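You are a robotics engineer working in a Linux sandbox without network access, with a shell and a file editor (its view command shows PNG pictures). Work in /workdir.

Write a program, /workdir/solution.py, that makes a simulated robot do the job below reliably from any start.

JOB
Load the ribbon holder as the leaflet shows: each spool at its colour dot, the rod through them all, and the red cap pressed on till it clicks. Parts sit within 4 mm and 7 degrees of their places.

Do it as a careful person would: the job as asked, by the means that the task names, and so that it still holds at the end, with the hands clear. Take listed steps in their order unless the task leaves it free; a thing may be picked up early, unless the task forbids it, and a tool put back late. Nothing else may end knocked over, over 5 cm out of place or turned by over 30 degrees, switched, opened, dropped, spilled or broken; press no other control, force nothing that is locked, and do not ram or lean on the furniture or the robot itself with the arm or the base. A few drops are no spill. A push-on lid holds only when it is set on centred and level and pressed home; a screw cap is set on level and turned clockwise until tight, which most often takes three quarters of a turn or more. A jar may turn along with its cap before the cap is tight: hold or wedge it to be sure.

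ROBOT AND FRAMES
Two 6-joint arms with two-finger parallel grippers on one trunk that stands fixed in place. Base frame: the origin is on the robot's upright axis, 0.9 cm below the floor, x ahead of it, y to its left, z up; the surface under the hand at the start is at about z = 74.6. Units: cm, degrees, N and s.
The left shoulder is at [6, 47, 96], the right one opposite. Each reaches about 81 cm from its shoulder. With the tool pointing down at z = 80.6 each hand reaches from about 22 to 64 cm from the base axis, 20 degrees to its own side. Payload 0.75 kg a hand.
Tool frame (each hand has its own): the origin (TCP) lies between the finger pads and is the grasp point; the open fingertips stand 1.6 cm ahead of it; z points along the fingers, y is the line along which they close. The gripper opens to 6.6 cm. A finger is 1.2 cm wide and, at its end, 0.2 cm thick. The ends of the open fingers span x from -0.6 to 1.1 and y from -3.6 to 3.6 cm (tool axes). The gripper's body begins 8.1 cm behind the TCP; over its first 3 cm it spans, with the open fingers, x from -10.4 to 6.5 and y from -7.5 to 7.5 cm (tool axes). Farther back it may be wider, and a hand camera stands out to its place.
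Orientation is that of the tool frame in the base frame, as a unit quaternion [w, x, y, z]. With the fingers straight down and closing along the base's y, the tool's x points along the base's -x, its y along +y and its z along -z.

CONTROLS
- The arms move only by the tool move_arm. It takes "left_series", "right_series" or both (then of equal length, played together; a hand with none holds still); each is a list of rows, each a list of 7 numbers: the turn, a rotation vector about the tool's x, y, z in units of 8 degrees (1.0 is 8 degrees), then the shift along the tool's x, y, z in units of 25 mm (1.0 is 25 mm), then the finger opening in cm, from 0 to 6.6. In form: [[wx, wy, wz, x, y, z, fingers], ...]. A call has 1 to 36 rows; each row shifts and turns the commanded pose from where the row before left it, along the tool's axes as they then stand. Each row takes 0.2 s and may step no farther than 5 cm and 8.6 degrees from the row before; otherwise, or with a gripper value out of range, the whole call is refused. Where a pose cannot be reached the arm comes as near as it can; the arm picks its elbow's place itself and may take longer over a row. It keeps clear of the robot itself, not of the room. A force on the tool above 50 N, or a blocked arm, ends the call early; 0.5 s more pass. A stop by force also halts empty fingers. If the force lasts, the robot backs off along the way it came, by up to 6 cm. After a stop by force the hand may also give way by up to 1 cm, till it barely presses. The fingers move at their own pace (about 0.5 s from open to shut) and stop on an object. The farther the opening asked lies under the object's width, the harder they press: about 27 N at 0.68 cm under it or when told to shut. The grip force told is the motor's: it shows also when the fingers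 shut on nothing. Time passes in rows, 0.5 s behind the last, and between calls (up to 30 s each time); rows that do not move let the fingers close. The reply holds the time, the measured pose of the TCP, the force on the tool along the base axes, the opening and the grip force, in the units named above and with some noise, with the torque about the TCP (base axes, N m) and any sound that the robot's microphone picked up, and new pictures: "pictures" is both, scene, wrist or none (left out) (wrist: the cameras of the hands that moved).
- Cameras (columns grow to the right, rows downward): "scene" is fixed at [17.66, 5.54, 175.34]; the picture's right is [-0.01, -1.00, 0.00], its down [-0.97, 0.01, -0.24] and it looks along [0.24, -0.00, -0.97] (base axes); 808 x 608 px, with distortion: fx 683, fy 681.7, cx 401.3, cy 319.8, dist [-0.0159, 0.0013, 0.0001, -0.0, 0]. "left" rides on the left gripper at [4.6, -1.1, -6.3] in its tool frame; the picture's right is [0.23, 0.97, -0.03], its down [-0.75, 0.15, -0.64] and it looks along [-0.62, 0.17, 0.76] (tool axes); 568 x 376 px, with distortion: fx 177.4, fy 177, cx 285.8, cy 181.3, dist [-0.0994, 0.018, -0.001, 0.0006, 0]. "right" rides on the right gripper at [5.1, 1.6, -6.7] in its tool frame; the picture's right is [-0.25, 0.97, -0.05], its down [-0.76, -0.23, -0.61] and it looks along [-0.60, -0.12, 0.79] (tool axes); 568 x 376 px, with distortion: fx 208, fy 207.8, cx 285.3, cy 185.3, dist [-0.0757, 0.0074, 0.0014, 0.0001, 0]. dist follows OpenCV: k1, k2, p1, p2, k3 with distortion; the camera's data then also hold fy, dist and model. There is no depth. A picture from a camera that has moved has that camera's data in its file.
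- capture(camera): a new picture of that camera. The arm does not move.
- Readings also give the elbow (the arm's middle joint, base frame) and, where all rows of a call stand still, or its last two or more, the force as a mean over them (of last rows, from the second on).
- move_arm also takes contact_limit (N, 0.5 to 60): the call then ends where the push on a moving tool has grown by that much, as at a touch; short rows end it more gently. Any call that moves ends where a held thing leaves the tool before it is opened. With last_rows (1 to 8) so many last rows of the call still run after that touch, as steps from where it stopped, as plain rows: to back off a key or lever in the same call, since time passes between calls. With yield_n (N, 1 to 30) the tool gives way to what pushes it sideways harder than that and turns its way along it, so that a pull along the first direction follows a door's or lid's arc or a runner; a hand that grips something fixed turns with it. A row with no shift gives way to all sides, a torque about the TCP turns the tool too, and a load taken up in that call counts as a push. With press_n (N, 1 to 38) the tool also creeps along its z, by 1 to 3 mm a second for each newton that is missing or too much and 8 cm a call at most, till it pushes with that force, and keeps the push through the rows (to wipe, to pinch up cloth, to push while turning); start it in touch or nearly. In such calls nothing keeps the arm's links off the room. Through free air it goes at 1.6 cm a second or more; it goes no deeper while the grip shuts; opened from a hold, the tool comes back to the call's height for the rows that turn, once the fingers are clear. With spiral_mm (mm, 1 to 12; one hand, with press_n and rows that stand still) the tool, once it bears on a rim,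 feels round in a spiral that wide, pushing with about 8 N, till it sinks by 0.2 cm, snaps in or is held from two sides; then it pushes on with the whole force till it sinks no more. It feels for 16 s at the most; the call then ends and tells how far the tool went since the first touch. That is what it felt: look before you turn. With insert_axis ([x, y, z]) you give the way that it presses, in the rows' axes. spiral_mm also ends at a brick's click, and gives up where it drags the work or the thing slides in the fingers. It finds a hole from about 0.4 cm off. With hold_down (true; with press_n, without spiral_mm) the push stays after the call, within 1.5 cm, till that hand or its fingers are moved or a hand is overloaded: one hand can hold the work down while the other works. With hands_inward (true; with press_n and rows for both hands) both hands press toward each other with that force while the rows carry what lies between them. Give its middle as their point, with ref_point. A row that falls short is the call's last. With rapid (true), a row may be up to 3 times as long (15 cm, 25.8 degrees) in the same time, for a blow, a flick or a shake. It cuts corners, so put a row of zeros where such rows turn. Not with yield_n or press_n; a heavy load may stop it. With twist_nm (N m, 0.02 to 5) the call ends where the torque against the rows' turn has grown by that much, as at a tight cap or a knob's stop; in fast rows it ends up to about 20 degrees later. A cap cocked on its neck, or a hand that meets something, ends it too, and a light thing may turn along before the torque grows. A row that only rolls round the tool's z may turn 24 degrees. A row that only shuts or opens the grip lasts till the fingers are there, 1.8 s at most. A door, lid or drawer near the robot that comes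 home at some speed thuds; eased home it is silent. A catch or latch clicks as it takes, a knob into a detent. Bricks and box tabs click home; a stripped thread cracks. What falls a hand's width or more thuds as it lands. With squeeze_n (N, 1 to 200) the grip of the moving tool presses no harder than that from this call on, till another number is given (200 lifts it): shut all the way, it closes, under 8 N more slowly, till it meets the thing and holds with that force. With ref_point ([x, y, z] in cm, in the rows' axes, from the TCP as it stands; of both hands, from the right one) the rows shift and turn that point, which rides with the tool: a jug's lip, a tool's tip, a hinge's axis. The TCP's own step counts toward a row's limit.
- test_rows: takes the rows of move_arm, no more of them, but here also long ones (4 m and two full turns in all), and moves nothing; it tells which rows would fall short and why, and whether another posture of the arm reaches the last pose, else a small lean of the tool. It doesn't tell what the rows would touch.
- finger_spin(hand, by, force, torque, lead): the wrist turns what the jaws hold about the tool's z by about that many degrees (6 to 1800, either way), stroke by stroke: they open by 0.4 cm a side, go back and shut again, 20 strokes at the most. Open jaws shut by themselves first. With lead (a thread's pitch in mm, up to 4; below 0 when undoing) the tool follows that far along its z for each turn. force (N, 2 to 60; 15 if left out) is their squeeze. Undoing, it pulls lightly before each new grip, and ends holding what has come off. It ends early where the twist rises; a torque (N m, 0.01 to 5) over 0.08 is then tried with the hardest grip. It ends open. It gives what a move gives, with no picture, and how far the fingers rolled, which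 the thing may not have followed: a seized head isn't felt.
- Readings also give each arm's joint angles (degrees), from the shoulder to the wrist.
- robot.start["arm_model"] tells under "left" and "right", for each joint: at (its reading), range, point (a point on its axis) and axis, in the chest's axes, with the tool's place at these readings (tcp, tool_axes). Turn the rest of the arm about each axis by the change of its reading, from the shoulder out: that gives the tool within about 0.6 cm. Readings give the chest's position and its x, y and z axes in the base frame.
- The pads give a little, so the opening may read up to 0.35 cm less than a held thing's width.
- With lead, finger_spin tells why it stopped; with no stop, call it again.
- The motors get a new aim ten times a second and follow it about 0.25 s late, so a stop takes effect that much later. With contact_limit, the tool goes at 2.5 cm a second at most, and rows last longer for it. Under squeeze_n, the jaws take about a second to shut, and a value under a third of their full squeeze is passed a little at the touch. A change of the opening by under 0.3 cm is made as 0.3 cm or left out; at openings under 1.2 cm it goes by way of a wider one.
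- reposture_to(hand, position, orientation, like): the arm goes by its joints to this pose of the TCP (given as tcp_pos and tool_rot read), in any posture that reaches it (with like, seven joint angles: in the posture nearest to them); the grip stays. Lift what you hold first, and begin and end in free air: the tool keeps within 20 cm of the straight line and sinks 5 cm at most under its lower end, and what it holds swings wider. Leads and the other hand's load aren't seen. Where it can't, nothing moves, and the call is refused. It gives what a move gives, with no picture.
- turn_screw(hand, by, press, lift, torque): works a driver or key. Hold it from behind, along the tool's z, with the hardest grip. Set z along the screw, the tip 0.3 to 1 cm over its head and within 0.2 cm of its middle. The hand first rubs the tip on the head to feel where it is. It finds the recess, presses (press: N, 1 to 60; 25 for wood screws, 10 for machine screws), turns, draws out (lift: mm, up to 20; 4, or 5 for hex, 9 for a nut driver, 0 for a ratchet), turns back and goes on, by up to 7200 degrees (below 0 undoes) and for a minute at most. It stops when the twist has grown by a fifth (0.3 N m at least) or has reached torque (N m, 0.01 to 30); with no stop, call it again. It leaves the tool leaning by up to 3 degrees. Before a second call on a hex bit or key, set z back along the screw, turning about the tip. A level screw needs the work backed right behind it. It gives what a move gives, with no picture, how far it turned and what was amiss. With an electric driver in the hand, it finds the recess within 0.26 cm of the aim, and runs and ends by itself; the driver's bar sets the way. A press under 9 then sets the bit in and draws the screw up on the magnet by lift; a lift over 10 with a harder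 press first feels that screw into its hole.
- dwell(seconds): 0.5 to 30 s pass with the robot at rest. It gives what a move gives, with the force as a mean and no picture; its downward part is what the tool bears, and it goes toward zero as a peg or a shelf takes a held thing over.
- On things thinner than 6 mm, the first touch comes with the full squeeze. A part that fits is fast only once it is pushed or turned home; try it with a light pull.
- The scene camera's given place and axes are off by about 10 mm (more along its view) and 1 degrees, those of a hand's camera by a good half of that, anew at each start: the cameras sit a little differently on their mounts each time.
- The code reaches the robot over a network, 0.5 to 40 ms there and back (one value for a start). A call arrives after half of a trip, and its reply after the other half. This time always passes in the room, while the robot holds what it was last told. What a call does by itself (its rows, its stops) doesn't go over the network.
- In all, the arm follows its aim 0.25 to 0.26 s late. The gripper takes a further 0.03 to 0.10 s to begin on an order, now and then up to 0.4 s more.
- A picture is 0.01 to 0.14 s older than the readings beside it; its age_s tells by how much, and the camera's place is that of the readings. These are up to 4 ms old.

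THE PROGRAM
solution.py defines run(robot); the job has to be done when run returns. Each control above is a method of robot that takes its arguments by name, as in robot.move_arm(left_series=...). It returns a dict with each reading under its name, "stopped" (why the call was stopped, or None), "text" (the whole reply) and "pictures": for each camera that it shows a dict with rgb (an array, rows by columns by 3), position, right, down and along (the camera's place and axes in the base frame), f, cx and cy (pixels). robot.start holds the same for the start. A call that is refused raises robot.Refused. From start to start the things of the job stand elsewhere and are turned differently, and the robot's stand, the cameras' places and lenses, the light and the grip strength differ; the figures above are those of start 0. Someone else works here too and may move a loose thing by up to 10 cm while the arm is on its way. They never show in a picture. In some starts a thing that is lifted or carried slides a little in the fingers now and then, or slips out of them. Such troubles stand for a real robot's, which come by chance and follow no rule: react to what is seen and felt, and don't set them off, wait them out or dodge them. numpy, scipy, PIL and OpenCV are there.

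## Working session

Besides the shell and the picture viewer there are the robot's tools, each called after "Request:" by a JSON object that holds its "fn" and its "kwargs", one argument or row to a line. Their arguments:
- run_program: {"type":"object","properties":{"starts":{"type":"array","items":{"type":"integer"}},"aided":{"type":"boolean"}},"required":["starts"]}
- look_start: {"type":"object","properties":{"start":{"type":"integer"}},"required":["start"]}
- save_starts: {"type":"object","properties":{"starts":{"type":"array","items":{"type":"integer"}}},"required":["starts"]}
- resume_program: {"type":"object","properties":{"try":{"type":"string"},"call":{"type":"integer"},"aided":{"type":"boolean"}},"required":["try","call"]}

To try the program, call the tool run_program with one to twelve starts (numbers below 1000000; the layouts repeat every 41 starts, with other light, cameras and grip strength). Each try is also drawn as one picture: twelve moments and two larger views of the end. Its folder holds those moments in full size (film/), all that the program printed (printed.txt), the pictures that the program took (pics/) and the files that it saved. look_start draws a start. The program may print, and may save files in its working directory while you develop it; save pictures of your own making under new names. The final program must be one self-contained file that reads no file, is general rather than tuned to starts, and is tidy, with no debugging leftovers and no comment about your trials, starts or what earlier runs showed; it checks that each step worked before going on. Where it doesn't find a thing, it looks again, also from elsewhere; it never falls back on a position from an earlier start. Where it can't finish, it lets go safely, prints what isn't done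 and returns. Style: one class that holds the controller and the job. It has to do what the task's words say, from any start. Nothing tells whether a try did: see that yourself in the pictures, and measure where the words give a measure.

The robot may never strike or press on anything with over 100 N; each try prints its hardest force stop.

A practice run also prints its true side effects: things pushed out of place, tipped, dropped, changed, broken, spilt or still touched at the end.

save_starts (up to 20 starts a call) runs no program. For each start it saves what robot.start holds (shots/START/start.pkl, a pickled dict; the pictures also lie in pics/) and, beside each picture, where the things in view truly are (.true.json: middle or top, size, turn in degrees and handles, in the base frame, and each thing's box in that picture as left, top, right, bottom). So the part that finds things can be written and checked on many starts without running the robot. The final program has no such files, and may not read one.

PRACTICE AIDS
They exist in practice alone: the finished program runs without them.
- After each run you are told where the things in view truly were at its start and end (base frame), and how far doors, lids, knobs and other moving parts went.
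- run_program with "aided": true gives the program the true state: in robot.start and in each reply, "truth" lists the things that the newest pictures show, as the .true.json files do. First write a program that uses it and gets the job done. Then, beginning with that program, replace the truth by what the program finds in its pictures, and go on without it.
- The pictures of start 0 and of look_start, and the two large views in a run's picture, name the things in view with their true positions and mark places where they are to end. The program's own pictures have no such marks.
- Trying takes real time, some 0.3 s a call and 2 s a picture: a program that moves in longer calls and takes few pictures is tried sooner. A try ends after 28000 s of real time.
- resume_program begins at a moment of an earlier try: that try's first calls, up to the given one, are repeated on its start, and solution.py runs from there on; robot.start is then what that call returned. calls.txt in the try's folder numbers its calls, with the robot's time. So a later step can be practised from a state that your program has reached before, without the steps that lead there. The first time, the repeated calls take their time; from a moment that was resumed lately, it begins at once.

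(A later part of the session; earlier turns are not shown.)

```bash
cd /workdir && cat dev/p1_geom.py dev/p2_shapes.py dev/p3_vision.py
```

```text
"""Loads the ribbon holder: five spools at their dots, the rod through them, the cap on the rod.

Lengths are in cm and angles in degrees.  A pose is a 4 x 4 matrix in the base frame.  Every part has its
axis along its own x, which runs from the knob's end to the cap's end in the finished holder.
"""
from itertools import compress, permutations, product
from types import SimpleNamespace

import cv2
import numpy as np
from scipy import ndimage
from scipy.optimize import least_squares
from scipy.spatial import ConvexHull
from scipy.spatial.transform import Rotation

# ---------------------------------------------------------------- poses

X, Y, Z = np.eye(3)
inverse = np.linalg.inv


def length(vectors):
    return np.linalg.norm(vectors, axis=-1)


def unit(vectors):
    return vectors / np.maximum(length(vectors), 1e-9)[..., None]


def shift(vector):
    pose = np.eye(4)
    pose[:3, 3] = vector
    return pose


def turn(vector):
    pose = np.eye(4)
    pose[:3, :3] = cv2.Rodrigues(np.radians(vector))[0]
    return pose


def carry(pose, points):
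    return np.asarray(points) @ pose[:3, :3].T + pose[:3, 3]


def stepped(pose, step):
    """The pose after a step [turn, shift] along its own axes."""
    return pose @ shift(step[3:6]) @ turn(step[:3])


def step_between(first, second):
    change = inverse(first) @ second
    return np.r_[Rotation.from_matrix(change[:3, :3]).as_rotvec(degrees=True), change[:3, 3]]


def line(start, goal, pace, twist):
    """Poses from a start (left out) straight to a goal, at most `pace` cm and `twist` degrees apart."""
    step = step_between(start, goal)
    count = int(max(length(step[:3]) / twist, length(step[3:]) / pace)) + 1
    return [stepped(start, step * (k + 1) / count) for k in range(count)]


def bearing(vector):
    return np.degrees(np.arctan2(vector[1], vector[0]))


def angle(first, second):
    return np.degrees(np.arccos(np.clip(unit(first) @ unit(second), -1, 1)))


def aimed(place, axis, up=Z):
    """The pose at a place with its x along an axis and its z as near to `up` as can be."""
    pose = shift(place)
    across = unit(np.cross(up, axis))
    pose[:3, :3] = np.c_[unit(axis), across, np.cross(unit(axis), across)]
    return pose


def tool(place, heading, lean, roll=0):
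    """A hand's pose.  A lean over 0 points the fingers toward the heading, with the camera's side down."""
    return shift(place) @ turn(heading * Z) @ turn(roll * X) @ turn((180 - lean) * Y)


def grid(reach, spacing):
    return np.array(list(product(*[np.arange(-round(r / spacing), round(r / spacing) + 1) * spacing for r in reach])))


# ---------------------------------------------------------------- arms

SIDE = {'left': 1, 'right': -1}
UPPER_ARM, FOREARM, HAND, CRANK = 30.585, 30.0, 19.98, 11.23
JOINT_LOW = np.array([-168, -98, 22, -168, 14, -168])
JOINT_HIGH = np.array([168, 68, 170, 168, 120, 168])
OPEN = 6.6


def shoulder(hand):
    return np.array([6.0, 47.0 * SIDE[hand], 96.0])


def pose_of_joints(hand, joints):
    side = -SIDE[hand]
    elbow = shift(shoulder(hand)) @ turn(side * joints[0] * Z) @ turn((joints[1] + CRANK) * Y) @ shift(UPPER_ARM * Z)
    wrist = elbow @ turn((joints[2] - CRANK - 90) * Y) @ shift(FOREARM * X)
    wrist = wrist @ turn(side * joints[3] * X) @ turn(joints[4] * Y) @ turn(side * joints[5] * X)
    return wrist @ shift(HAND * X) @ turn(90 * Y)


def joints_of_pose(hand, pose):
    """The joint angles for a pose of the hand.  Beyond the arm's reach the elbow comes out nearly straight."""
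    wrist = carry(pose, -HAND * Z) - shoulder(hand)
    span = min(length(wrist), UPPER_ARM + FOREARM - 0.2)
    inner = np.degrees(np.arccos((UPPER_ARM ** 2 + FOREARM ** 2 - span ** 2) / (2 * UPPER_ARM * FOREARM)))
    slope = angle(wrist, Z) - np.degrees(np.arccos((UPPER_ARM ** 2 + span ** 2 - FOREARM ** 2) / (2 * UPPER_ARM * span)))
    rest = turn((inner - slope - 90) * Y) @ turn(-bearing(wrist) * Z) @ pose @ turn(-90 * Y)
    side = -SIDE[hand]
    return np.array([side * bearing(wrist), slope - CRANK, 180 - inner + CRANK,
                     side * bearing([-rest[2, 0], rest[1, 0]]), angle(rest[:3, 0], X),
                     side * bearing([rest[0, 2], rest[0, 1]])])


def leeway(hand, pose):
    """By how many degrees the joints stay inside their ranges at this pose."""
    joints = joints_of_pose(hand, pose)
    return min((joints - JOINT_LOW).min(), (JOINT_HIGH - joints).min())


# ---------------------------------------------------------------- shapes

RED, GREEN, BLUE, YELLOW, BLACK, WHITE, WOOD, BOARD = range(8)
COLOURS = {RED: 'red', GREEN: 'green', BLUE: 'blue', YELLOW: 'yellow', BLACK: 'black'}
HOLDER, ROD, CAP = 'holder', 'rod', 'cap'  # the spools go by their colours
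OUTLINE, PAINTED, RIDGE = range(3)

# Sizes of the parts at scale 1; the scales along and across their axes are measured.
BASE = np.array([7.61, 3.637, 1.032])
WALL_IN, WALL_OUT, WALL_SIDE, WALL_TOP = 6.087, 7.055, 2.316, 5.814
PITCH, DIVIDER_SIDE, DIVIDER_TOP = 2.481, 2.2, 2.44
DOT_Y, DOT_RADIUS, HOLE_Z, SEAT_Z = -2.942, 0.483, 3.92, 3.82
SPOOL_RADIUS, SPOOL_HALF, RING_RADIUS, BORE_RADIUS = 2.593, 1.06, 1.59, 0.957
ROD_LENGTH, ROD_RADIUS, KNOB_HALF, KNOB_RADIUS = 17.63, 0.375, 1.0, 1.059
CAP_HALF, CAP_RADIUS, CAP_DEPTH = 1.056, 1.059, 1.4
ROD_HOME = ROD_LENGTH - 2 * KNOB_HALF
FINGERTIP = 1.6
BASE_BEVEL, WALL_BEVEL = 0.13, 0.11


def title(name):
    return COLOURS[name] + ' spool' if name in COLOURS else name


def edge(points, face, other, paint, kind=OUTLINE, radius=0.0):
    """Samples of an edge between two faces, a row each: point, both normals, rounding, paint and kind."""
    return np.hstack([*np.broadcast_arrays(points, face, other), np.tile([radius, paint, kind], (len(points), 1))])


def spokes(count):
    angles = (np.arange(count) + 0.5) * 2 * np.pi / count
    return np.outer(np.cos(angles), Y) + np.outer(np.sin(angles), Z)


def shape(edges=(), corners=(), paint=WOOD):
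    """Edges to look for in a picture, and convex solids (planes, paint) that hide what lies behind them."""
    solids = [(np.unique(ConvexHull(points).equations.round(6), axis=0), paint) for points in corners]
    return SimpleNamespace(edges=np.vstack([np.empty((0, 12)), *edges]), solids=solids)


def joined(*shapes):
    return SimpleNamespace(edges=np.vstack([s.edges for s in shapes]), solids=sum((s.solids for s in shapes), []))


def box(low, high, counts=(0, 0, 0), radius=0.0, margin=0.25):
    middle, half = np.add(low, high) / 2, abs(np.subtract(high, low)) / 2
    edges = []
    for axis, first, second in product(range(3), (-1, 1), (-1, 1)):
        along, face, other = np.roll(np.eye(3), -axis, 0) * [[1], [first], [second]]
        line = np.outer(np.linspace(-1, 1, counts[axis]), along * (half - margin))
        edges.append(edge(middle + (face + other) * (half - radius) + line, face, other, WOOD, radius=radius))
    return shape(edges, [middle + (half - radius / 3) * list(product((-1, 1), repeat=3))])


def drum(start, end, radius, paint, roundings, around, along):
    axis = np.outer(np.linspace(start + roundings[0], end - roundings[1], along), X)
    edges = [edge(axis, first * Y, second * Z, paint, radius=radius) for first, second in product((-1, 1), repeat=2)]
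    corners = []
    for x, face, rounding in zip((start, end), (-X, X), roundings):
        rim = x * X + radius * spokes(around)
        edges.append(edge(rim - rounding * (face + spokes(around)), face, spokes(around), paint, radius=rounding))
        corners.append(x * X + radius * spokes(20) - rounding / 3 * (face + spokes(20)))
    return shape(edges, [np.vstack(corners)], paint)


def scaled(form, scale):
    return SimpleNamespace(edges=form.edges * np.r_[scale, np.ones(6), scale[1], 1, 1],
                           solids=[(planes / np.r_[scale, 1], paint) for planes, paint in form.solids])


def dot_place(slot):
    return np.array([(slot - 2) * PITCH, DOT_Y, BASE[2]])


def holder_shape(order=()):
    parts = [box(BASE * [-1, -1, 0], BASE, (46, 20, 0), BASE_BEVEL, 0.6), box((-WALL_IN, -DIVIDER_SIDE, 0), (WALL_IN, DIVIDER_SIDE, 1.6))]
    for end in (-1, 1):
        parts.append(box((end * WALL_IN, -WALL_SIDE, 0.8), (end * WALL_OUT, WALL_SIDE, WALL_TOP), (3, 20, 14), WALL_BEVEL))
    for x in np.arange(-1.5, 2) * PITCH:
        parts.append(box((x - 0.1, -DIVIDER_SIDE, 0), (x + 0.1, DIVIDER_SIDE, DIVIDER_TOP - 0.05)))
        parts.append(shape([edge(np.linspace([x, -1.9, DIVIDER_TOP], [x, 1.9, DIVIDER_TOP], 12), Z, X, WOOD, RIDGE)]))
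    flat = np.roll(spokes(12), -1, 1)
    parts.append(shape([edge(dot_place(slot) + DOT_RADIUS * flat, Z, flat, colour, PAINTED) for slot, colour in enumerate(order)]))
    return joined(*parts)


def spool_shape(colour):
    """A spool with the white rings on its faces; a ring's nearer half shows even at a grazing angle."""
    rings = []
    for face in (X, -X):
        rings.append(edge(SPOOL_HALF * face + RING_RADIUS * spokes(48), unit(face + 0.25 * spokes(48)), -spokes(48), colour, PAINTED))
        rings.append(edge(SPOOL_HALF * face + RING_RADIUS * spokes(24), face, spokes(24), WHITE, PAINTED))
        rings.append(edge(SPOOL_HALF * face + BORE_RADIUS * spokes(16), face, -spokes(16), WHITE, PAINTED))
    return joined(drum(-SPOOL_HALF, SPOOL_HALF, SPOOL_RADIUS, colour, (0.03, 0.03), 72, 0), shape(rings))


def finger_shape(opening):
    """Both fingers, in the tool's frame: the edges that the hand's camera sees, and a generous hull."""
    lines = [([-0.05, 0, 1.6], [0.7, 0, 1.6], Z, -Y), ([-0.276, 0.03, 1.2], [-1.2, 0.284, -1.4], -X, -Y),
             ([0.935, 0.358, 1.2], [1.463, 1.463, -1.4], X, Y)]
    hull = [[-0.2, -0.1, 1.7], [1.0, -0.1, 1.7], [1.05, 0.25, 1.7], [-2.9, 0.5, -6.2], [2.0, 0.45, -6.2],
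            [2.7, 3.5, -6.2], [-2.9, 3.5, -6.2]]
    edges, corners = [], []
    for mirror in ([1, 1, 1], [1, -1, 1]):
        for start, end, *faces in lines:
            along = unit(np.subtract(end, start))
            faces = [unit(face - along * (face @ along)) * mirror for face in faces]
            edges.append(edge((np.linspace(start, end, 14) + opening / 2 * Y) * mirror, *faces, BLACK))
        corners.append((hull + opening / 2 * Y) * mirror)
    return shape(edges, corners, BLACK)


SHADE = 0.04  # round parts darken toward their outline, so they look this much smaller
ROD_SHAPE = joined(drum(-KNOB_HALF, KNOB_HALF - SHADE, KNOB_RADIUS - 1.5 * SHADE, WOOD, (0.3, 0.3), 36, 12),
                   drum(0, ROD_LENGTH - KNOB_HALF, ROD_RADIUS - SHADE, WOOD, (0.1, 0.3), 10, 48))
CAP_SHAPE = drum(SHADE - CAP_HALF, CAP_HALF - SHADE, CAP_RADIUS - SHADE, RED, (0.1, 0.4), 36, 14)
# The room that the leaflet and the rests of rod and cap may take, in the board's frame.
LEAFLET = shape([], [[[x, y, z] for x in (-24, 24) for y, z in ((11, -10), (29.5, 27), (38, 27), (38, -10))]], WHITE)
RESTS = joined(box((-25, -12.5, -1), (-8.5, -8, 9)), box((6.5, -13.5, -1), (9.7, -8, 9)))


# ---------------------------------------------------------------- pictures

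# Each paint's range of hues, as log(red / blue) and log(green / the others), taken from the board's hue.
HUES = np.array([[[0.75, -0.25], [1.6, -0.75]], [[0.2, 0.22], [0.0, 0.8]], [[-0.3, -0.1], [-1.2, -0.2]],
                 [[1.25, 0.25], [2.4, 0.7]], [[0.3, 0.0], [0.42, 0.02]], [[0.3, 0.0], [0.42, 0.02]],
                 [[0.6, 0.03], [1.1, 0.08]], [[-0.03, 0.0], [0.05, 0.0]]], np.float32)


def tones(rgb):
    red, green, blue = np.log(cv2.GaussianBlur(rgb.astype(np.float32), (0, 0), 0.8) + 12).transpose(2, 0, 1)
    return np.dstack([red - blue, green - (red + blue) / 2, (red + green + blue) / 3])


def board_hue(rgb):
    """The bluest hue that fills a fair part of the picture; it tells the camera's colour cast."""
    tone = tones(rgb).reshape(-1, 3)
    hues = tone[(abs(tone[:, 1]) < 0.2) & (tone[:, 2] > 4), :2]
    counts, bins = np.histogram(hues[:, 0], 100, (-0.8, 0.2))
    share = ndimage.uniform_filter1d(counts / len(tone), 5) * 5
    peak = bins[np.argmax((share > 0.012) & (share == ndimage.maximum_filter1d(share, 25)))]
    return np.median(hues[np.argsort(abs(hues[:, 0] - peak))[:len(tone) // 80]], 0)


def camera_pose(picture):
    pose = shift(picture['position'])
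    pose[:3, :3] = Rotation.from_matrix(np.transpose([picture['right'], picture['down'], picture['along']])).as_matrix()
    return pose


def make_view(picture, pose, cast):
    """A picture with its camera's pose, in linear light, and how much each pixel looks like each paint."""
    tone = tones(picture['rgb'])
    hue = tone[..., :2] - np.float32(cast)
    gaps = []
    for start, end in HUES:
        part = np.clip((hue - start) @ (end - start) / length(end - start) ** 2, 0, 1)
        gaps.append(length(hue - start - part[..., None] * (end - start)))
    on_board = gaps[BOARD] <= max(0.05, gaps[BOARD].min())
    brightness = tone[..., 2] - np.percentile(tone[..., 2][on_board], 65)
    gaps[WHITE] += np.maximum(0.25 - brightness, 0)
    gaps[BLACK] += np.maximum(brightness + 0.1, 0)
    return SimpleNamespace(pose=pose, paints=1 / (1 + np.array(gaps) / 0.15), hue=hue, brightness=brightness,
                           light=(picture['rgb'].astype(np.float32) / 255) ** 2.2, blinds=[],
                           focal=np.array([picture['f'], picture.get('fy', picture['f'])]),
                           centre=np.array([picture['cx'], picture['cy']]), dist=picture.get('dist', [0] * 5))


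def project(view, points):
    """Where points show in a view; those behind the camera land far outside."""
    x, y, depth = np.moveaxis(carry(inverse(view.pose), points), -1, 0)
    x, y = x / np.maximum(depth, 1e-3), y / np.maximum(depth, 1e-3)
    k1, k2, p1, p2, _ = view.dist
    square = np.minimum(x * x + y * y, 4)
    radial = 1 + k1 * square + k2 * square ** 2
    bent = np.stack([x * radial + 2 * p1 * x * y + p2 * (square + 2 * x * x),
                     y * radial + 2 * p2 * x * y + p1 * (square + 2 * y * y)], -1)
    return np.where(((depth > 0.5) & (square < 4))[..., None], bent * view.focal + view.centre, -1e4)


def sample(image, pixels):
    flat = pixels.reshape(-1, pixels.shape[-2], 2).astype(np.float32)
    parts = [cv2.remap(image, flat[i:i + 30000], None, cv2.INTER_LINEAR) for i in range(0, len(flat), 30000)]
    return np.concatenate(parts).reshape(pixels.shape[:-1] + image.shape[2:])


def likeness(view, paint, pixels):
    """How much the view looks like a paint (or a paint for each pixel) at these pixels; 0 outside it."""
    column, row = np.moveaxis(np.rint(pixels).astype(int), -1, 0)
    rows, columns = view.brightness.shape
    within = (row >= 0) & (row < rows) & (column >= 0) & (column < columns)
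    return view.paints[paint, row * within, column * within] * within


def placed(form, pose):
    return [(planes @ inverse(pose), paint) for planes, paint in form.solids]


def distance(solids, points):
    return np.min([(points @ planes[:, :3].T + planes[:, 3]).max(-1) for planes, _ in solids], 0)


def entry(planes, eye, points):
    """Where the rays from the eye (0) through the points (1) enter a solid; infinite where they miss it."""
    rate = (points - eye) @ planes[:, :3].T
    reach = -(planes[:, :3] @ eye + planes[:, 3]) / np.where(abs(rate) < 1e-9, 1e-9, rate)
    first, last = np.where(rate < 0, reach, 0).max(-1), np.where(rate >= 0, reach, np.inf).min(-1)
    return np.where(first < last, first, np.inf)


def in_sight(view, points, solids=()):
    pixels = project(view, points)
    seen = ((pixels > 4) & (pixels < np.subtract(view.brightness.shape[::-1], 5))).all(-1)
    for planes, _ in [*view.blinds, *solids]:
        seen &= entry(planes, view.pose[:3, 3], points) > 1
    return seen


def outline(view, form, pose, solids=()):
    """The edges that a shape at a pose shows in a view: points (its own frame), pixels, normals, paints, kinds."""
    core, face, other, (radius, paint, kind) = *np.split(form.edges[:, :9], 3, 1), form.edges[:, 9:].T
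    eye = view.pose[:3, 3]
    sight = carry(inverse(pose), eye) - core
    along = unit(np.cross(face, other))
    normal = unit(np.cross(along, sight))
    normal *= np.sign((normal * (face + other)).sum(1))[:, None]
    toward = sight - along * (sight * along).sum(1)[:, None]
    normal = unit(normal + toward * (radius / length(toward) ** 2)[:, None])
    facing = (unit(sight) * face).sum(1)
    rim = kind == OUTLINE
    shown = np.where(rim, facing * (sight * other).sum(1) < 0, facing > 0.25)
    normal = np.where(rim[:, None], normal, other)
    points = core + radius[:, None] * normal
    beside = carry(pose, points + 0.12 * normal + 0.03 * face * ~rim[:, None])
    shown &= in_sight(view, carry(pose, points), solids)
    for planes, backdrop in [*placed(form, pose), *solids]:
        shown &= entry(planes, eye, beside) > np.where(rim & (paint == backdrop), 1e9, 1)
    pixels = project(view, carry(pose, points))
    across = unit(project(view, carry(pose, points + 0.01 * along)) - pixels)[:, ::-1] * [-1, 1]
    across *= np.sign(((project(view, carry(pose, points + 0.01 * normal)) - pixels) * across).sum(1))[:, None]
    return points[shown], pixels[shown], across[shown], paint[shown].astype(int), kind[shown]


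def search(view, form, pose, shifts, solids=(), gap=2.5):
    """The pose, among these shifts, where the view shows the shape's paints inside its outline and not outside."""
    points, _, across, paint, _ = outline(view, form, pose, solids)
    pixels = project(view, carry(pose, points) + shifts[:, None])
    scores = (likeness(view, paint, pixels - gap * across) - likeness(view, paint, pixels + gap * across)).sum(1)
    scores = scores / max(len(points), 1) - 0.01 * length(shifts)
    return shift(shifts[scores.argmax()]) @ pose, scores.max()


def find_edges(view, pixels, across, paint, kind, reach):
    """How far along its normal each sample's edge lies, to a fraction of a pixel, and whether there is one."""
    steps = np.arange(-reach - 3, reach + 3.1, 0.5)
    lines = pixels[:, None] + steps[:, None] * across[:, None]
    aside = (across[:, ::-1] * [-1, 1])[:, None]
    light = sum(sample(view.light, lines + k * aside) for k in (-1, 0, 1)) / 3
    like = likeness(view, paint[:, None], lines)
    own = unit((light * like[..., None] ** 4).sum(1))[:, None]
    change = ndimage.gaussian_filter1d(light, 1.8, 1, 1, mode='nearest')
    slope = length(change - 0.8 * own * (change * own).sum(2)[..., None])  # mere shading counts for little
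    crest = -2 * ndimage.gaussian_filter1d(length(light), 2.8, 1, 2, mode='nearest')
    ridge = (kind == RIDGE)[:, None]
    signal = np.where(ridge, crest, slope)
    fitting = np.where(ridge, like, np.roll(like, 5, 1) - np.roll(like, -5, 1))
    peaks = (signal >= np.roll(signal, 1, 1)) & (signal >= np.roll(signal, -1, 1)) & (abs(steps) <= reach)
    contrast = signal / (length(light) + 0.02)
    score = (peaks & (fitting > 0.12) & (contrast > 0.01)) * fitting * np.sqrt(abs(contrast)) * np.exp(-(steps / reach) ** 2 / 2)
    rows, best = np.arange(len(pixels)), score.argmax(1)
    before, top, after = (signal[rows, best + k] for k in (-1, 0, 1))
    return steps[best] + 0.25 * (before - after) / np.minimum(before - 2 * top + after, -1e-9), score[rows, best] > 0


def fit(views, form, guess, spread, solids=(), reaches=(8, 5, 3, 2), start=None):
    """Fits a shape's pose to the edges in some views.

    `spread` tells how far the guess may be off: turns and shifts along its own axes and, if there is a seventh
    figure, a stretch along its x.  Gives the pose, the count of samples that found their edge, and their share.
    """
    def varied(step):
        return stepped(guess, step) @ np.diag([1 + sum(step[6:]), 1, 1, 1])

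    def misses(step):
        return np.concatenate([((project(view, carry(varied(step), points)) - pixels) * across).sum(1)
                               for view, points, pixels, across in matches])

    step = np.zeros(len(spread))
    if start is not None:
        step[:6] = step_between(guess, start)
    for reach in reaches:
        matches, sought = [], 0
        for view in views:
            points, pixels, across, paint, kind = outline(view, form, varied(step), solids)
            sought += len(points)
            if len(points):
                offset, found = find_edges(view, pixels, across, paint, kind, reach)
                matches.append((view, points[found], (pixels + offset[:, None] * across)[found], across[found]))
        if sum(len(match[1]) for match in matches) < 8:
            return SimpleNamespace(pose=guess, count=0, share=0.0)
        for _ in range(4):
            miss = misses(step)
            slopes = np.array([misses(step + 1e-3 * change) - miss for change in np.diag(spread)]) * 1e3
            weighted = slopes / (1 + (4 * miss / reach) ** 2) / (reach / 2) ** 2
            step -= spread * np.linalg.solve(weighted @ slopes.T + np.eye(len(step)), weighted @ miss + step / spread)
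    count = int((abs(misses(step)) < 1).sum())
    return SimpleNamespace(pose=varied(step), count=count, share=count / sought)
```

```bash
cd /workdir && cat dev/p4_spot.py dev/p5_ctrl.py dev/p6_look.py
```

```text
# ---------------------------------------------------------------- first guesses, from plan views of the table

CELL = 0.25
GROUND = (grid((40, 75, 0), CELL) + 50 * X).reshape(round(80 / CELL) + 1, -1, 3)
SPOOL_SLANTS = [turn(heading * Z) @ turn(pitch * Y)
                for heading, pitch in [(0, -90), *product(range(0, 360, 30), (-60, -30)), *product(range(0, 180, 15), [0])]]
CAP_SLANTS = [turn(90 * Y), turn(-90 * Y), *(turn(heading * Z) for heading in range(0, 360, 15))]


def plan_view(view, height):
    """The paint of each cell of a level plane as the view shows it; -1 where it is hidden."""
    points = GROUND + height * Z
    pixels = project(view, points)
    return np.where(in_sight(view, points), np.argmax([sample(paint, pixels) for paint in view.paints], 0), -1)


def ring(inner, outer):
    radius = length(grid((outer, outer), CELL))
    return ((radius >= inner) & (radius <= outer)).astype(np.uint8).reshape(round(np.sqrt(len(radius))), -1)


def cover(mask, inner, outer):
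    """The share of a ring round each cell that a mask covers."""
    return cv2.filter2D(mask.astype(np.float32), -1, ring(inner, outer) / ring(inner, outer).sum())


def cleaned(mask, gap, speck):
    closed = cv2.morphologyEx(mask.astype(np.uint8), cv2.MORPH_CLOSE, ring(0, gap))
    return cv2.morphologyEx(closed, cv2.MORPH_OPEN, ring(0, speck))


def patches(mask, plan):
    """The rectangles round a mask's patches, largest first, and how much of what borders each is the board."""
    found = []
    for contour in sorted(cv2.findContours(mask, cv2.RETR_EXTERNAL, cv2.CHAIN_APPROX_NONE)[0], key=cv2.contourArea)[:-13:-1]:
        corners = cv2.boxPoints(cv2.minAreaRect(GROUND[contour[:, 0, 1], contour[:, 0, 0], :2].astype(np.float32)))
        short, long = sorted(np.diff(corners[:3], axis=0), key=length)
        inside = cv2.drawContours(np.zeros_like(mask), [contour], 0, 1, -1)
        border = plan[(cv2.dilate(inside, ring(0, 1.5)) > cv2.dilate(inside, ring(0, 0.5))) & (plan >= 0)]
        found.append(SimpleNamespace(place=np.r_[corners.mean(0), 0], heading=bearing(long), long=length(long),
                                     short=length(short), on_board=(border == BOARD).sum() / max(len(border), 1)))
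    return found


def best_search(view, form, guesses, shifts):
    return max((search(view, form, guess, shifts) for guess in guesses), key=lambda result: result[1])[0]


def spot_holder(view, form, heights):
    """Likely poses of the holder, with its foot at one of these heights."""
    eye, level = view.pose[:3, 3], np.mean(heights)
    plan, found = plan_view(view, level + 2), []
    for patch in patches(cleaned((plan >= 0) & (plan != BOARD), 0.25, 2), plan) + patches(cleaned(plan == WOOD, 0.75, 1.25), plan):
        if 9 < patch.long < 30 and patch.short < 18 and patch.on_board > 0.5:
            place = patch.place + level * Z
            depths = np.outer((np.array(heights) - level) / (level - eye[2]), place - eye)
            guesses = [shift(place) @ turn((patch.heading + twist) * Z) for twist in range(-15, 16, 5)]
            found.append(best_search(view, form, guesses, (depths[:, None] + grid((1.6, 1.6, 0), 0.4)).reshape(-1, 3)))
    return found


def spot_ring(view, colour, height):
    """The likely pose of a spool that lies flat: a white ring on a disc of its colour."""
    plan = plan_view(view, height + SPOOL_HALF)
    score = cover(plan == colour, 1.8, 2.4) * (cover(plan == WHITE, 1.05, 1.5) - cover(plan == WHITE, 0, 0.6))
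    return [aimed(GROUND.reshape(-1, 3)[score.argmax()] + height * Z, Z, X)] if score.max() > 0.2 else []


def spot_drum(view, form, height, slants):
    """Likely poses of a spool or the cap, in one of these slants, at patches of its colour and size."""
    plan, size = plan_view(view, height), 2 * length(form.edges[:, :3]).max()
    found = [patch for patch in patches(cleaned(plan == form.solids[0][1], 0.5, 0.25), plan)
             if patch.short > 1.2 and 0.6 * size < patch.long < 1.6 * size]
    return [best_search(view, form, shift(patch.place + height * Z) @ slants, grid((1, 1, 0), 0.25) * size / 5)
            for patch in sorted(found, key=lambda patch: -patch.on_board)[:2]]


def hole_shown(view, cap):
    """Over 0 if the view shows a dark hole where the cap has one at this pose, and under 0 if it shows a plain face."""
    rings = -CAP_HALF * X + np.array([0.05, 0.2, 0.75])[:, None, None] * spokes(12)
    brightness = sample(view.brightness, project(view, carry(cap, rings)))
    facing = np.clip(4 * unit(cap[:3, 3] - view.pose[:3, 3]) @ cap[:3, 0] - 1.2, 0, 1)
    return facing * np.clip(np.median(brightness[2]) - brightness[:2].min() - 0.2, -0.2, 0.2)


def spot_rod(view, form, height):
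    plan, found = plan_view(view, height), []
    for patch in patches(cleaned(plan == WOOD, 0.25, 0), plan):
        if 14 < patch.long < 22 and 1.2 < patch.short < 6 and patch.on_board > 0.6:
            guesses = [shift(patch.place + height * Z) @ turn((patch.heading + way + twist) * Z) @ shift((KNOB_HALF - ROD_LENGTH / 2) * X)
                       for way in (0, 180) for twist in np.arange(-6, 7, 1.5)]
            found.append(best_search(view, form, guesses, grid((1.2, 1.2, 0), 0.2)))
    return found


# ---------------------------------------------------------------- grips

def grip(place, heading, lean, width, between):
    """A way to hold a part: the tool's pose on it, with that place at `between` in the tool's frame."""
    return SimpleNamespace(pose=tool(place, heading, lean) @ shift(-np.array(between)), width=width)


def best_rating(*holds):
    """The best rating that one hand and grip has in all of these tables of holds."""
    return max((min(table[key][0] for table in holds) for key in set.intersection(*map(set, holds))), default=-1)


BETWEEN_PADS = np.array([0, 1, 0, 1, 0, 1])  # the turn and the shifts that shut fingers leave free
SPOOL_GRIPS = {hand: grip(-0.55 * side * X, 90 + 90 * side, -45, 2 * SPOOL_RADIUS, (0.3, 0, 0.6)) for hand, side in SIDE.items()}
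KNOB_GRIP = grip(0 * X, 180, -35, 2 * KNOB_RADIUS, (0.4, 0, 1))
CAP_GRIP = grip(0 * X, 0, -35, 2 * CAP_RADIUS, (0.4, 0, 1))
END_GRIPS = [grip(0 * X, heading, 0, 2 * CAP_HALF, (0.35, 0, 0.75)) for heading in (90, -90)]  # between the posts of its rest
# Grips for laying a part elsewhere, and how it lies on the board with its middle at the origin.
MOVING_GRIPS = {
    HOLDER: [grip((way * PITCH / 2 * np.sign(lean - 1), 0, 1.6), 90 - 90 * way, lean, 2 * DIVIDER_SIDE, (0.4, 0, 1.35))
             for way in (1, -1) for lean in (-35, -20, 0, 15)],
    ROD: [grip(4.6 * X, heading, lean, 2 * ROD_RADIUS, (0.4, 0, 1)) for heading in (0, 180) for lean in (-30, 0, 25)],
    CAP: END_GRIPS + [grip(0 * X, heading, -45, 2 * CAP_RADIUS, (0.4, 0, 1)) for heading in (0, 180)],
    **dict.fromkeys(COLOURS, [grip(0.4 * way * X, 90 - 90 * way, lean, 2 * SPOOL_RADIUS, (0.3, 0, 0.6))
                              for way in (1, -1) for lean in (-45, -85, -120)])}
LYING = {HOLDER: np.eye(4), ROD: shift((KNOB_HALF - ROD_LENGTH / 2, 0, KNOB_RADIUS)) @ turn(2.4 * Y), CAP: shift(CAP_RADIUS * Z),
         **{colour: aimed(SPOOL_HALF * Z, Z, X) for colour in COLOURS}}

# ---------------------------------------------------------------- the job

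# How far each joint's command leads its reading after a move down and after a move up its range.
JOINT_LAG = np.array([[-0.3, -1.2, -0.25, -0.6, -0.9, -0.5], [0.3, 0.15, 0.7, 0.6, 0.0, 0.5]])
ATTEMPTS = 3
TRUNK = box((-30, -62, 70), (17, 62, 83.5)).solids


class RibbonJob:
    def __init__(self, robot):
        self.robot = robot
        self.reply = robot.start
        self.casts = {camera: board_hue(picture['rgb']) for camera, picture in robot.start['pictures'].items()}
        self.arms = {hand: SimpleNamespace(command=self.reading(hand), aim=self.reading(hand), opening=OPEN, offset=np.zeros(6),
                                           lag=JOINT_LAG.copy(), way=np.full(6, 0.5), mount=None, load=None, grip=None, source=None)
                     for hand in SIDE}
        self.scale = np.ones(3)
        self.board = None
        self.leaflet = []
        self.order = ()
        self.shapes = {}
        self.poses = {}
        self.fitted = set()
        self.cap_freed = False

    # ------------------------------------------------------------ motion

    def reading(self, hand):
        pose = shift(self.reply[hand + '_tcp_pos'])
        pose[:3, :3] = Rotation.from_quat(np.roll(self.reply[hand + '_tool_rot'], -1)).as_matrix()
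        return pose

    def corrected(self, hand, reading):
        return pose_of_joints(hand, joints_of_pose(hand, reading) + self.arms[hand].offset)

    def pose(self, hand):
        return self.corrected(hand, self.reading(hand))

    def width(self, hand):
        return self.reply[hand + '_gripper_width']

    def rows(self, hand, poses, onward):
        """Rows that take a hand through these poses.  Each joint is led by its lag in the way that it moves or, onward, last moved."""
        arm, rows = self.arms[hand], []
        for pose in poses:
            joints = joints_of_pose(hand, pose)
            if not onward:
                arm.way = np.clip(arm.way + (joints - joints_of_pose(hand, arm.aim)) / 0.05, 0, 1)
            command = pose_of_joints(hand, joints - arm.offset + arm.lag[0] + arm.way * (arm.lag[1] - arm.lag[0]))
            for between in line(arm.command, command, 4.5, 8.4):
                rows.append([*map(float, step_between(arm.command, between) / np.repeat([8, 2.5], 3)), float(arm.opening)])
                arm.command = between
            arm.aim = pose
        return rows

    def follow(self, paths, onward=False):
        """Moves the hands along their paths, together."""
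        series = {hand + '_series': self.rows(hand, poses, onward) for hand, poses in paths.items()}
        count = max(map(len, series.values()))
        for rows in series.values():
            rows += [[0.0] * 6 + rows[-1][6:]] * (count - len(rows))
        for first in range(0, count, 36):
            self.reply = self.robot.move_arm(**{name: rows[first:first + 36] for name, rows in series.items()})
            if self.reply['stopped']:
                for hand in paths:
                    arm = self.arms[hand]
                    arm.command, arm.aim, arm.lag = self.reading(hand), self.pose(hand), JOINT_LAG.copy()
                raise RuntimeError(f'a move was stopped ({self.reply["stopped"]})')

    def slide(self, hand, goal, pace=1.0, onward=False):
        self.follow({hand: line(self.arms[hand].aim, goal, pace, 5 * pace)}, onward)

    def learn_lag(self, hand, goal):
        """Adds to the joints' lags by how much they have missed a goal."""
        self.arms[hand].lag += np.clip(joints_of_pose(hand, goal) - joints_of_pose(hand, self.pose(hand)), -3, 3)

    def settle(self, hand, goal, back, tolerance=0.08, tries=3):
        """Brings a hand to a goal in free air, by runs from `back` that take up the friction of every joint.

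        The tolerance is one figure, or one for each of the holder's axes.
        """
        joints = joints_of_pose(hand, goal)
        run = joints - joints_of_pose(hand, shift(back) @ goal)
        run += np.where(run < 0, -1, 1) * np.maximum([0.1, 0.1, 0.1, 0.3, 0.3, 0.5] - abs(run), 0)
        for _ in range(tries):
            self.follow({hand: [pose_of_joints(hand, joints - part * run) for part in (1, 1, 0.6, 0.3, 0.1, 0)]})
            self.learn_lag(hand, goal)
            miss = (self.pose(hand) - goal)[:3, 3] @ self.poses[HOLDER][:3, :3]
            if length(miss / tolerance) < 1 and length(step_between(goal, self.pose(hand))[:3]) < 0.8:
                break

    def open_to(self, hand, opening, pace=0.5):
        arm = self.arms[hand]
        openings = np.linspace(arm.opening, opening, int(np.clip(abs(opening - arm.opening) / pace, 1, 30)) + 1)
        self.reply = self.robot.move_arm(**{hand + '_series': [[0.0] * 6 + [float(w)] for w in [*openings[1:], opening]]})
        arm.opening = opening

    def hand_balls(self, hand, opening):
        """Balls (place in the tool's frame, radius) that stand for a hand, its camera and its load."""
        arm, half = self.arms[hand], opening / 2
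        half_hand = np.array([[0.1, half + 0.15, 1.4, 0.2], [0.75, half + 0.15, 1.4, 0.2], [0.3, half + 0.4, 0, 0.6],
                              [0.2, half + 0.9, -1.8, 1.1], [0, half + 1.7, -4.5, 2], [2.3, 6.5, -9.2, 1.3], [-2.3, 6.5, -9.2, 1.3],
                              [0, 2.5, -11, 3.6], [-8.9, 1, -11.3, 2.1], [0, 0, -15, 4], [0, 0, -20, 4]])
        balls = [half_hand, half_hand * [1, -1, 1, 1], [*carry(arm.mount, -Z), 1.3]]
        if arm.load is not None:
            edges = self.shapes[arm.load].edges[::12]
            balls.append(np.c_[carry(arm.grip, edges[:, :3]), edges[:, 9]])
        return np.vstack(balls)

    def clearance(self, hand, pose, solids, opening=OPEN):
        balls = self.hand_balls(hand, opening)
        return (distance(solids, carry(pose, balls[:, :3])) - balls[:, 3]).min()

    def solids(self, *without):
        """The trunk, the leaflet and the parts that were seen, but for those named and those in the hands."""
        without += tuple(arm.load for arm in self.arms.values())
        parts = [placed(self.shapes[name], pose) for name, pose in self.poses.items() if name not in without]
        return sum(parts, TRUNK + self.leaflet)

    def lifted(self, hand, pose):
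        """The pose moved up until the hand clears all parts, and toward the robot until it clears the leaflet."""
        if self.board is None:
            return pose
        balls = self.hand_balls(hand, OPEN)
        pose = shift(max(0, self.board[2, 3] + 8.5 - (carry(pose, balls[:, :3])[:, 2] - balls[:, 3]).min()) * Z) @ pose
        pose = shift(-1.2 * max(0, 2 - self.clearance(hand, pose, self.leaflet)) * self.board[:3, 1]) @ pose
        while self.clearance(hand, pose, TRUNK) < 2:
            pose = shift(Z) @ pose
        return pose

    def route(self, hand, goal):
        start = self.arms[hand].aim
        first, last = (joints_of_pose(hand, self.lifted(hand, pose)) for pose in (start, goal))
        count = int(length((last - first) / [3.5, 3.5, 4.5, 9, 7, 9])) + 1
        across = [self.lifted(hand, pose_of_joints(hand, joints)) for joints in np.linspace(first, last, count + 1)]
        return line(start, across[0], 2.5, 8) + across[1:] + line(across[-1], goal, 2, 8)

    def travel(self, hand, goal):
        self.park(*(other for other in SIDE if other != hand))
        self.follow({hand: self.route(hand, goal)})
        self.learn_lag(hand, goal)

    def park(self, *hands):
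        """Takes those of these hands that are empty out of the way."""
        goals = {hand: tool((32, 42 * SIDE[hand], 103), 45 * SIDE[hand], 0) for hand in hands if self.arms[hand].load is None}
        paths = {hand: self.route(hand, goal) for hand, goal in goals.items() if length(step_between(goal, self.arms[hand].aim)) > 1}
        if paths:
            self.follow(paths)

    # ------------------------------------------------------------ looking

    def look(self, hand):
        arm = self.arms[hand]
        self.reply = self.robot.move_arm(**{hand + '_series': [[0.0] * 6 + [float(arm.opening)]]}, pictures='wrist')
        view = make_view(self.reply['pictures'][hand], self.pose(hand) @ arm.mount, self.casts[hand])
        view.hand, view.reading = hand, self.reading(hand)
        view.blinds = sum((placed(finger_shape(self.width(side)), self.pose(side)) for side in SIDE), [])
        return view

    def overview(self):
        picture = self.robot.capture(camera='scene')['pictures']['scene']
        return make_view(picture, camera_pose(picture), self.casts['scene'])

    def viewpoint(self, hand, place, reach, heading, lean=-30, roll=0):
        """A pose, as near to these angles as the arm allows, that shows a place above the fingertips."""
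        camera = self.arms[hand].mount[:3, 3]
        spot = camera + reach * turn(-20 * Y)[:3, 2] - 0.1 * reach * camera[1] * Y
        solids = self.solids()
        for change in sorted(grid((8, 3, 2), 1) * [15, 10, 12], key=lambda change: length(change * [0.5, 1, 1])):
            pose = tool(place, *(change + [heading, lean, roll])) @ shift(-spot)
            if angle(pose[:3, 2], -Z) < 62 and leeway(hand, pose) > 6 and self.clearance(hand, pose, solids) > 2.5:
                return pose
        return None

    def look_at(self, hand, place, reach, *angles):
        pose = self.viewpoint(hand, place, reach, *(angles or [90 * SIDE[hand]]))
        if pose is None:
            return None
        self.arms[hand].opening = OPEN
        self.travel(hand, pose)
        return self.look(hand)

    def middle(self, name, pose=None):
        inside = (ROD_LENGTH / 2 - KNOB_HALF) * X * (name == ROD)
        return carry(self.poses[name] if pose is None else pose, inside * self.scale)

    def screens(self, name):
        """The other parts, which may hide this one."""
        poses = {**self.poses, **{arm.load: self.pose(hand) @ arm.grip for hand, arm in self.arms.items() if arm.load is not None}}
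        return sum((placed(self.shapes[other], pose) for other, pose in poses.items() if other != name), [])

    def dots_shown(self, view, holder):
        """How much more the view shows the dots than bare wood, where they would be at this pose of the holder."""
        points = carry(holder, np.array([dot_place(slot) for slot in range(5)]) * self.scale)
        pixels = project(view, points)
        seen = in_sight(view, points + 0.1 * Z, placed(self.shapes[HOLDER], holder))
        return (likeness(view, np.array(self.order), pixels) - likeness(view, WOOD, pixels)) @ seen

    def spot(self, view, name):
        """First guesses at a part's pose from anywhere in a view, but not from the leaflet's pictures."""
        floor, form = self.board[2, 3], self.shapes[name]
        if name == HOLDER:
            return [max((pose, pose @ turn(180 * Z)), key=lambda pose: self.dots_shown(view, pose))
                    for pose in spot_holder(view, form, [floor])]
        if name == ROD:
            guesses = spot_rod(view, form, floor + 1.6)
        elif name == CAP:
            guesses = spot_drum(view, form, floor + 1.4, CAP_SLANTS)
        else:
            guesses = spot_ring(view, name, floor + SPOOL_HALF) + spot_drum(view, form, floor + SPOOL_RADIUS, SPOOL_SLANTS)
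        taken, leaflet = self.screens(name) + TRUNK, placed(LEAFLET, self.board)
        return [guess for guess in guesses if distance(taken, guess[:3, 3]) > 0 and distance(leaflet, guess[:3, 3]) > -3]

    def measure(self, view, name, guess, slack=0.6):
        """Fits a part that lies near a guess, and notes its pose.  Tells whether it is there."""
        form, solids = self.shapes[name], self.screens(name)
        spread = {HOLDER: [0.5, 0.5, 5, 1, 1, 0.3], ROD: [0.01, 1, 5, 1, 1, 0.5], CAP: [0.01, 1, 6, 1, 1, 0.5]}.get(name, [0.01, 6, 6, 1, 1, 1])
        start, _ = search(view, form, guess, grid((slack, slack, min(slack, 0.6)), slack / 6), solids)
        found = fit([view], form, guess, np.array(spread), solids, start=start)
        if found.share < 0.55 or found.count < (35 if name == HOLDER else 20):
            return False
        self.poses[name] = found.pose
        return True

    def confirm(self, hand, name, slack):
        """A part's pose as a hand sees it now; it has to be near where it was."""
        if not self.measure(self.look(hand), name, self.poses[name], slack):
            raise RuntimeError(f'the {title(name)} is not where it was')
        return self.poses[name]

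    def see(self, view, name):
        """Notes a part's pose if it is anywhere in a view.  Where a part lies, the leaflet is not."""
        if not (name in self.poses and self.measure(view, name, self.poses[name])
                or any(self.measure(view, name, guess) for guess in self.spot(view, name))):
            return False
        for planes, _ in self.leaflet:
            gaps = planes @ self.poses[name][:, 3]
            planes[gaps.argmax(), 3] += max(0, SPOOL_RADIUS + 1.6 - gaps.max())
        return True

    def find(self, name):
        """Looks for a part: where it was last, where the scene camera shows it, then all over the table.  Gives the view."""
        def places():
            if name in self.poses:
                yield self.middle(name), 20
            self.park(*SIDE)
            for guess in self.spot(self.overview(), name):
                yield self.middle(name, guess), 22
            for x, y in product((0, -20, -40, 20, 40), (-6, 12)):
                yield carry(self.board, (x, y, 0)), 28

        for place, reach in places():
            place[2] = self.board[2, 3] + 2
            views = (self.look_at(hand, place, reach) for hand in sorted(SIDE, key=lambda hand: length(place - shoulder(hand))))
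            view = next(filter(None, views), None)
            if view and self.see(view, name):
                return view
        self.poses.pop(name, None)
        raise RuntimeError(f'the {title(name)} is nowhere to be seen')
```

```bash
cd /workdir && cat dev/p7_calib.py dev/p8_grip.py
```

```text
    # ------------------------------------------------------------ calibration

    def find_camera(self, hand):
        """Finds where a hand's camera sits from where it sees the fingertips."""
        picture = self.reply['pictures'][hand]
        view = make_view(picture, inverse(self.reading(hand)) @ camera_pose(picture), self.casts[hand])
        fingers = shape([finger_shape(self.width(hand)).edges])
        start, _ = search(view, fingers, np.eye(4), grid((1.9, 1.3, 1.9), 0.16))
        found = fit([view], fingers, np.eye(4), np.repeat([0.2, 1], 3), reaches=(5, 3, 2), start=start)
        self.arms[hand].mount = inverse(found.pose) @ view.pose
        return found.share > 0.75

    def rough_holder(self, view, guess):
        """Notes in a view where it shows the holder, whose size is not known yet.  Tells whether it does."""
        start, _ = search(view, self.shapes[HOLDER], guess, grid((3, 3, 1.8), 0.3))
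        found = fit([view], self.shapes[HOLDER], guess, np.array([3, 3, 5, 2, 2, 3, 0.04]), (), (12, 8, 8, 5, 5, 3, 2), start)
        view.stretch = length(found.pose[:3, 0])
        view.holder = found.pose @ np.diag([1 / view.stretch, 1, 1, 1])
        return found.share > 0.7 and found.count > 120

    def first_sight(self):
        """Finds the holder, and with it the table's height, from well above the table."""
        for (x, y), hand in product(((38, 24), (38, 12), (34, 34), (28, 20)), ('right', 'left')):
            self.travel(hand, tool((x, y * SIDE[hand], 101), 100 * SIDE[hand], -38))
            view = self.look(hand)
            if any(self.rough_holder(view, guess) for guess in spot_holder(view, self.shapes[HOLDER], np.arange(64, 87, 1.5))):
                self.poses[HOLDER] = shift(view.holder[:3, 3]) @ turn(bearing(view.holder[:3, 0]) * Z)
                return view
        raise RuntimeError('the holder is nowhere to be seen')

    def adjust(self, views):
        """Finds the joints' offsets, the holder's pose and its size that best explain these views of it.

        A view that disagrees with the others counts for little.  Gives the size, as a factor on the shape's.
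        """
        guess = self.poses[HOLDER]
        seen = [(view.hand, joints_of_pose(view.hand, view.reading), inverse(view.holder) @ view.pose) for view in views]

        def unpack(values):
            return dict(zip(SIDE, values[:12].reshape(2, 6))), stepped(guess, np.r_[0, 0, values[12:16]]), 1 + values[16] / 50

        def misses(values):
            offsets, holder, size = unpack(values)
            errors = []
            for hand, joints, camera in seen:
                camera = holder @ shift((size - 1) * camera[:3, 3]) @ camera
                error = step_between(camera, pose_of_joints(hand, joints + offsets[hand]) @ self.arms[hand].mount)
                error /= np.repeat([0.4, 0.15], 3)
                errors.append(error / (1 + (length(error) / 5) ** 2) ** 0.25)
            return np.concatenate([*errors, values[:12] / np.tile([1, 1, 1, 2, 2, 2], 2), values[12:16] / 10, values[16:] / 2])

        offsets, self.poses[HOLDER], size = unpack(least_squares(misses, np.zeros(17), ftol=1e-4, max_nfev=20).x)
        for hand, arm in self.arms.items():
            arm.aim = pose_of_joints(hand, joints_of_pose(hand, arm.aim) + offsets[hand] - arm.offset)
            arm.offset = offsets[hand]
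        for view in views:
            change = self.corrected(view.hand, view.reading) @ self.arms[view.hand].mount @ inverse(view.pose)
            view.pose, view.holder, view.blinds = change @ view.pose, change @ view.holder, placed(SimpleNamespace(solids=view.blinds), change)
        return size

    def find_board(self, views):
        """The board's pose: x along it to the robot's right, y toward the leaflet."""
        holder = self.poses[HOLDER]
        plans = np.array([plan_view(view, holder[2, 3]) for view in views])
        blue = (plans == BOARD).sum(0) > 0.5 * (plans == WHITE).sum(0)
        patch = patches(cleaned(blue, 2, 1.5), plans[0])[0]
        self.board = shift(patch.place + holder[2, 3] * Z) @ turn((patch.heading % 180 - 180) * Z)
        self.leaflet = placed(LEAFLET, self.board)

    def read_dots(self, views):
        """The dots' colours from the knob's end, and the half turn, if any, that puts them on the holder's -y."""
        spots = np.array([dot_place(slot) for slot in range(5)])[:, None] + grid((0.2, 0.2, 0), 0.2)
        choices = []
        for half_turn in (np.eye(4), turn(180 * Z)):
            votes = np.zeros((len(HUES), 5))
            for view in views:
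                points = carry(view.holder @ half_turn, spots * self.scale)
                seen = in_sight(view, points + 0.1 * Z, placed(self.shapes[HOLDER], view.holder))
                votes += [(likeness(view, paint, project(view, points)) * seen).sum(1) for paint in range(len(HUES))]
            votes = np.log(votes / votes.sum(0) + 1e-6)
            choices += [(votes[order, range(5)].sum(), order, half_turn) for order in permutations(COLOURS)]
        return max(choices, key=lambda choice: choice[0])[1:]

    def set_scale(self, scale):
        self.scale = scale
        forms = {HOLDER: holder_shape(self.order), ROD: ROD_SHAPE, CAP: CAP_SHAPE, **{c: spool_shape(c) for c in COLOURS}}
        self.shapes = {name: scaled(form, scale) for name, form in forms.items()}

    def circle_holder(self):
        """Views of the holder from many sides, by both hands, that agree on where it stands."""
        self.park(*SIDE)
        overview = self.overview()
        views = [self.first_sight()]
        self.find_board([overview, *views])
        stations = [(27, 90, -35, 0), (21, 130, -45, 0), (19, 90, -50, 0), (20, 80, -20, 12), (21, 30, -25, 0), (23, -20, 5, 0), (24, -60, 20, 0)]
        for hand, (reach, heading, lean, roll) in [*product(('right', 'left'), stations), ('right', (22, 90, -35, 0))]:
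            view = self.look_at(hand, self.middle(HOLDER) + 2 * Z, reach, heading * SIDE[hand], lean, roll * SIDE[hand])
            if view and self.rough_holder(view, self.poses[HOLDER]):
                views.append(view)
                self.adjust(views)
        places = np.array([view.holder[:2, 3] for view in views])
        agree = length(places - np.median(places, 0)) < 0.8
        views = list(compress(views, agree))
        if any(sum(view.hand == hand for view in views) < 5 for hand in SIDE) or views[-1].hand != 'right':
            raise RuntimeError('the views of the holder disagree')
        self.find_board([overview, *views])
        return views

    def survey(self):
        """Calibrates both arms on the holder, reads its dots and finds the other parts."""
        for hand in SIDE:
            self.find_camera(hand)
        self.set_scale(np.ones(3))
        views = self.circle_holder()
        self.set_scale(np.array([np.median([view.stretch for view in views]), 1, 1]))
        self.order, half_turn = self.read_dots(views)
        self.set_scale(self.scale)
        self.poses[HOLDER] = self.poses[HOLDER] @ half_turn
        for view in views:
            view.holder = fit([view], self.shapes[HOLDER], view.holder @ half_turn, np.repeat([3, 2], 3), reaches=(3, 2)).pose
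        self.set_scale(self.scale * self.adjust(views))
        for name in [*COLOURS, ROD, CAP]:
            if not any(self.see(view, name) for view in views[::-2]):
                self.attempt(lambda: self.find(name))

    # ------------------------------------------------------------ picking up and putting down

    def holds(self, name, pose, hands, grips):
        """For each hand and grip that can hold a part at a pose: a rating, and the tool's pose at the best turn round the part."""
        if name != HOLDER:
            pose = aimed(pose[:3, 3], pose[:3, 0], Z if abs(pose[2, 0]) < 0.95 else X)
        solids, found = self.solids(name), {}
        for hand, (index, way), spin in product(hands, enumerate(grips), range(0, 1 if name == HOLDER else 360, 10)):
            hold = pose @ turn(spin * X) @ way.pose
            if angle(hold[:3, 2], -Z) > 50 or abs(hold[2, 1]) > 0.19:
                continue
            path = [hold @ shift(-back * Z) for back in (0, 3, 6)]
            ease = min(leeway(hand, step) for step in [*path, shift(8 * Z) @ hold])
            if ease > 1:
                room = min(self.clearance(hand, step, solids, min(way.width + 1.6, OPEN)) for step in path)
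                rating = min(ease / 8, room + 0.3, 1) + min(ease, 30) / 60 + min(room, 2) / 4 - 4 * abs(hold[2, 1]) - 1 - hold[2, 2]
                if room > -0.3 and rating > found.get((hand, index), [-np.inf])[0]:
                    found[hand, index] = rating, hold
        return found

    def pick(self, hand, name, way, hold):
        """Takes a part by a grip, at about the given pose of the tool, looking twice on the way."""
        arm, width = self.arms[hand], way.width * self.scale[1]
        self.poses[name], arm.opening = hold @ inverse(way.pose), OPEN
        self.travel(hand, hold @ shift(-6 * Z))
        hold = self.confirm(hand, name, 1.5) @ way.pose
        self.slide(hand, hold @ shift(-4.5 * Z))
        self.settle(hand, hold @ shift(-3 * Z), -1.5 * hold[:3, 2], 0.15)
        hold = self.confirm(hand, name, 0.4) @ way.pose
        arm.opening = min(width + 1.6, OPEN)
        self.slide(hand, hold, 0.5)
        self.open_to(hand, max(width - 1.2, 0), 0.4)
        if not width - 0.5 < self.width(hand) < width + 0.3:
            raise RuntimeError(f'the fingers did not get the {title(name)}')
        miss = step_between(self.pose(hand), hold) * BETWEEN_PADS
        arm.load, arm.grip, arm.source = name, stepped(np.eye(4), miss) @ inverse(way.pose), hold

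    def release(self, hand):
        """Opens the fingers and draws them back."""
        arm = self.arms[hand]
        if arm.load is not None:
            self.poses[arm.load] = self.pose(hand) @ arm.grip
        arm.load = arm.source = None
        self.open_to(hand, min(self.width(hand) + 1.6, OPEN), 0.31)
        self.slide(hand, shift(3 * Z) @ arm.aim @ shift(-2 * Z))

    def put_down(self, hand, hold):
        self.slide(hand, shift(3 * Z) @ self.arms[hand].aim)
        self.travel(hand, shift(2 * Z) @ hold)
        self.slide(hand, shift(-0.25 * Z) @ hold, 0.4)
        self.release(hand)

    def in_way(self, name, pose):
        """The other parts that lie too near for a part to be laid at a pose."""
        points = carry(pose, self.shapes[name].edges[::3, :3])
        return [other for other in self.poses if other != name and length(self.middle(other) - self.middle(name, pose)) < 20
                and distance(placed(self.shapes[other], self.poses[other]), points).min() < 1.6]

    def places(self, name, headings):
        """Poses in which a part can lie on the board, clear of the rests of rod and cap; the nearest first."""
        poses = []
        for place, heading in product(grid((24, 12, 0), 1.5), headings):
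            pose = shift(carry(self.board, place)) @ turn(heading * Z) @ LYING[name]
            points = carry(inverse(self.board) @ pose, self.shapes[name].edges[::5, :3])
            if abs(points[:, 1]).max() < 15 and distance(RESTS.solids, points).min() > 1:
                poses.append(pose)
        return sorted(poses, key=lambda pose: length(self.middle(name, pose) - self.middle(name)))

    def relocate(self, name, goals, worth, grips=None):
        """Moves a part to the first of some poses that is free, well in reach and of good worth, or else to the best."""
        grips, best, move = grips or MOVING_GRIPS[name], -1, None
        here = self.holds(name, self.poses[name], SIDE, grips)
        for goal in goals:
            if best >= min(best_rating(here), 1.1):
                break
            value = -1 if self.in_way(name, goal) else worth(goal)
            there = self.holds(name, goal, SIDE, grips) if value > best else {}
            for key in sorted(here.keys() & there.keys()):
                rating = min(value, here[key][0], there[key][0])
                if rating > best:
                    best, move = rating, (*key, here[key][1], there[key][1])
        if move is None:
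            raise RuntimeError(f'the {title(name)} is out of reach')
        hand, index, start, end = move
        self.pick(hand, name, grips[index], start)
        self.put_down(hand, end)

    def lay_ready(self, name, hands, grips, moving_grips=None):
        """Lays a part where one of the hands can take it by one of the grips."""
        self.relocate(name, self.places(name, [-90]), lambda pose: best_rating(self.holds(name, pose, hands, grips)), moving_grips)

    def fetch(self, name, hands, grips):
        """Takes a part that has been found by one of the grips, in one of the hands.  Gives the hand."""
        if best_rating(self.holds(name, self.poses[name], hands, grips)) < 0:
            self.lay_ready(name, hands, grips)
        holds = self.holds(name, self.poses[name], hands, grips)
        if not holds:
            raise RuntimeError(f'the {title(name)} cannot be gripped')
        hand, index = max(holds, key=lambda key: holds[key][0])
        self.pick(hand, name, grips[index], holds[hand, index][1])
        return hand
```

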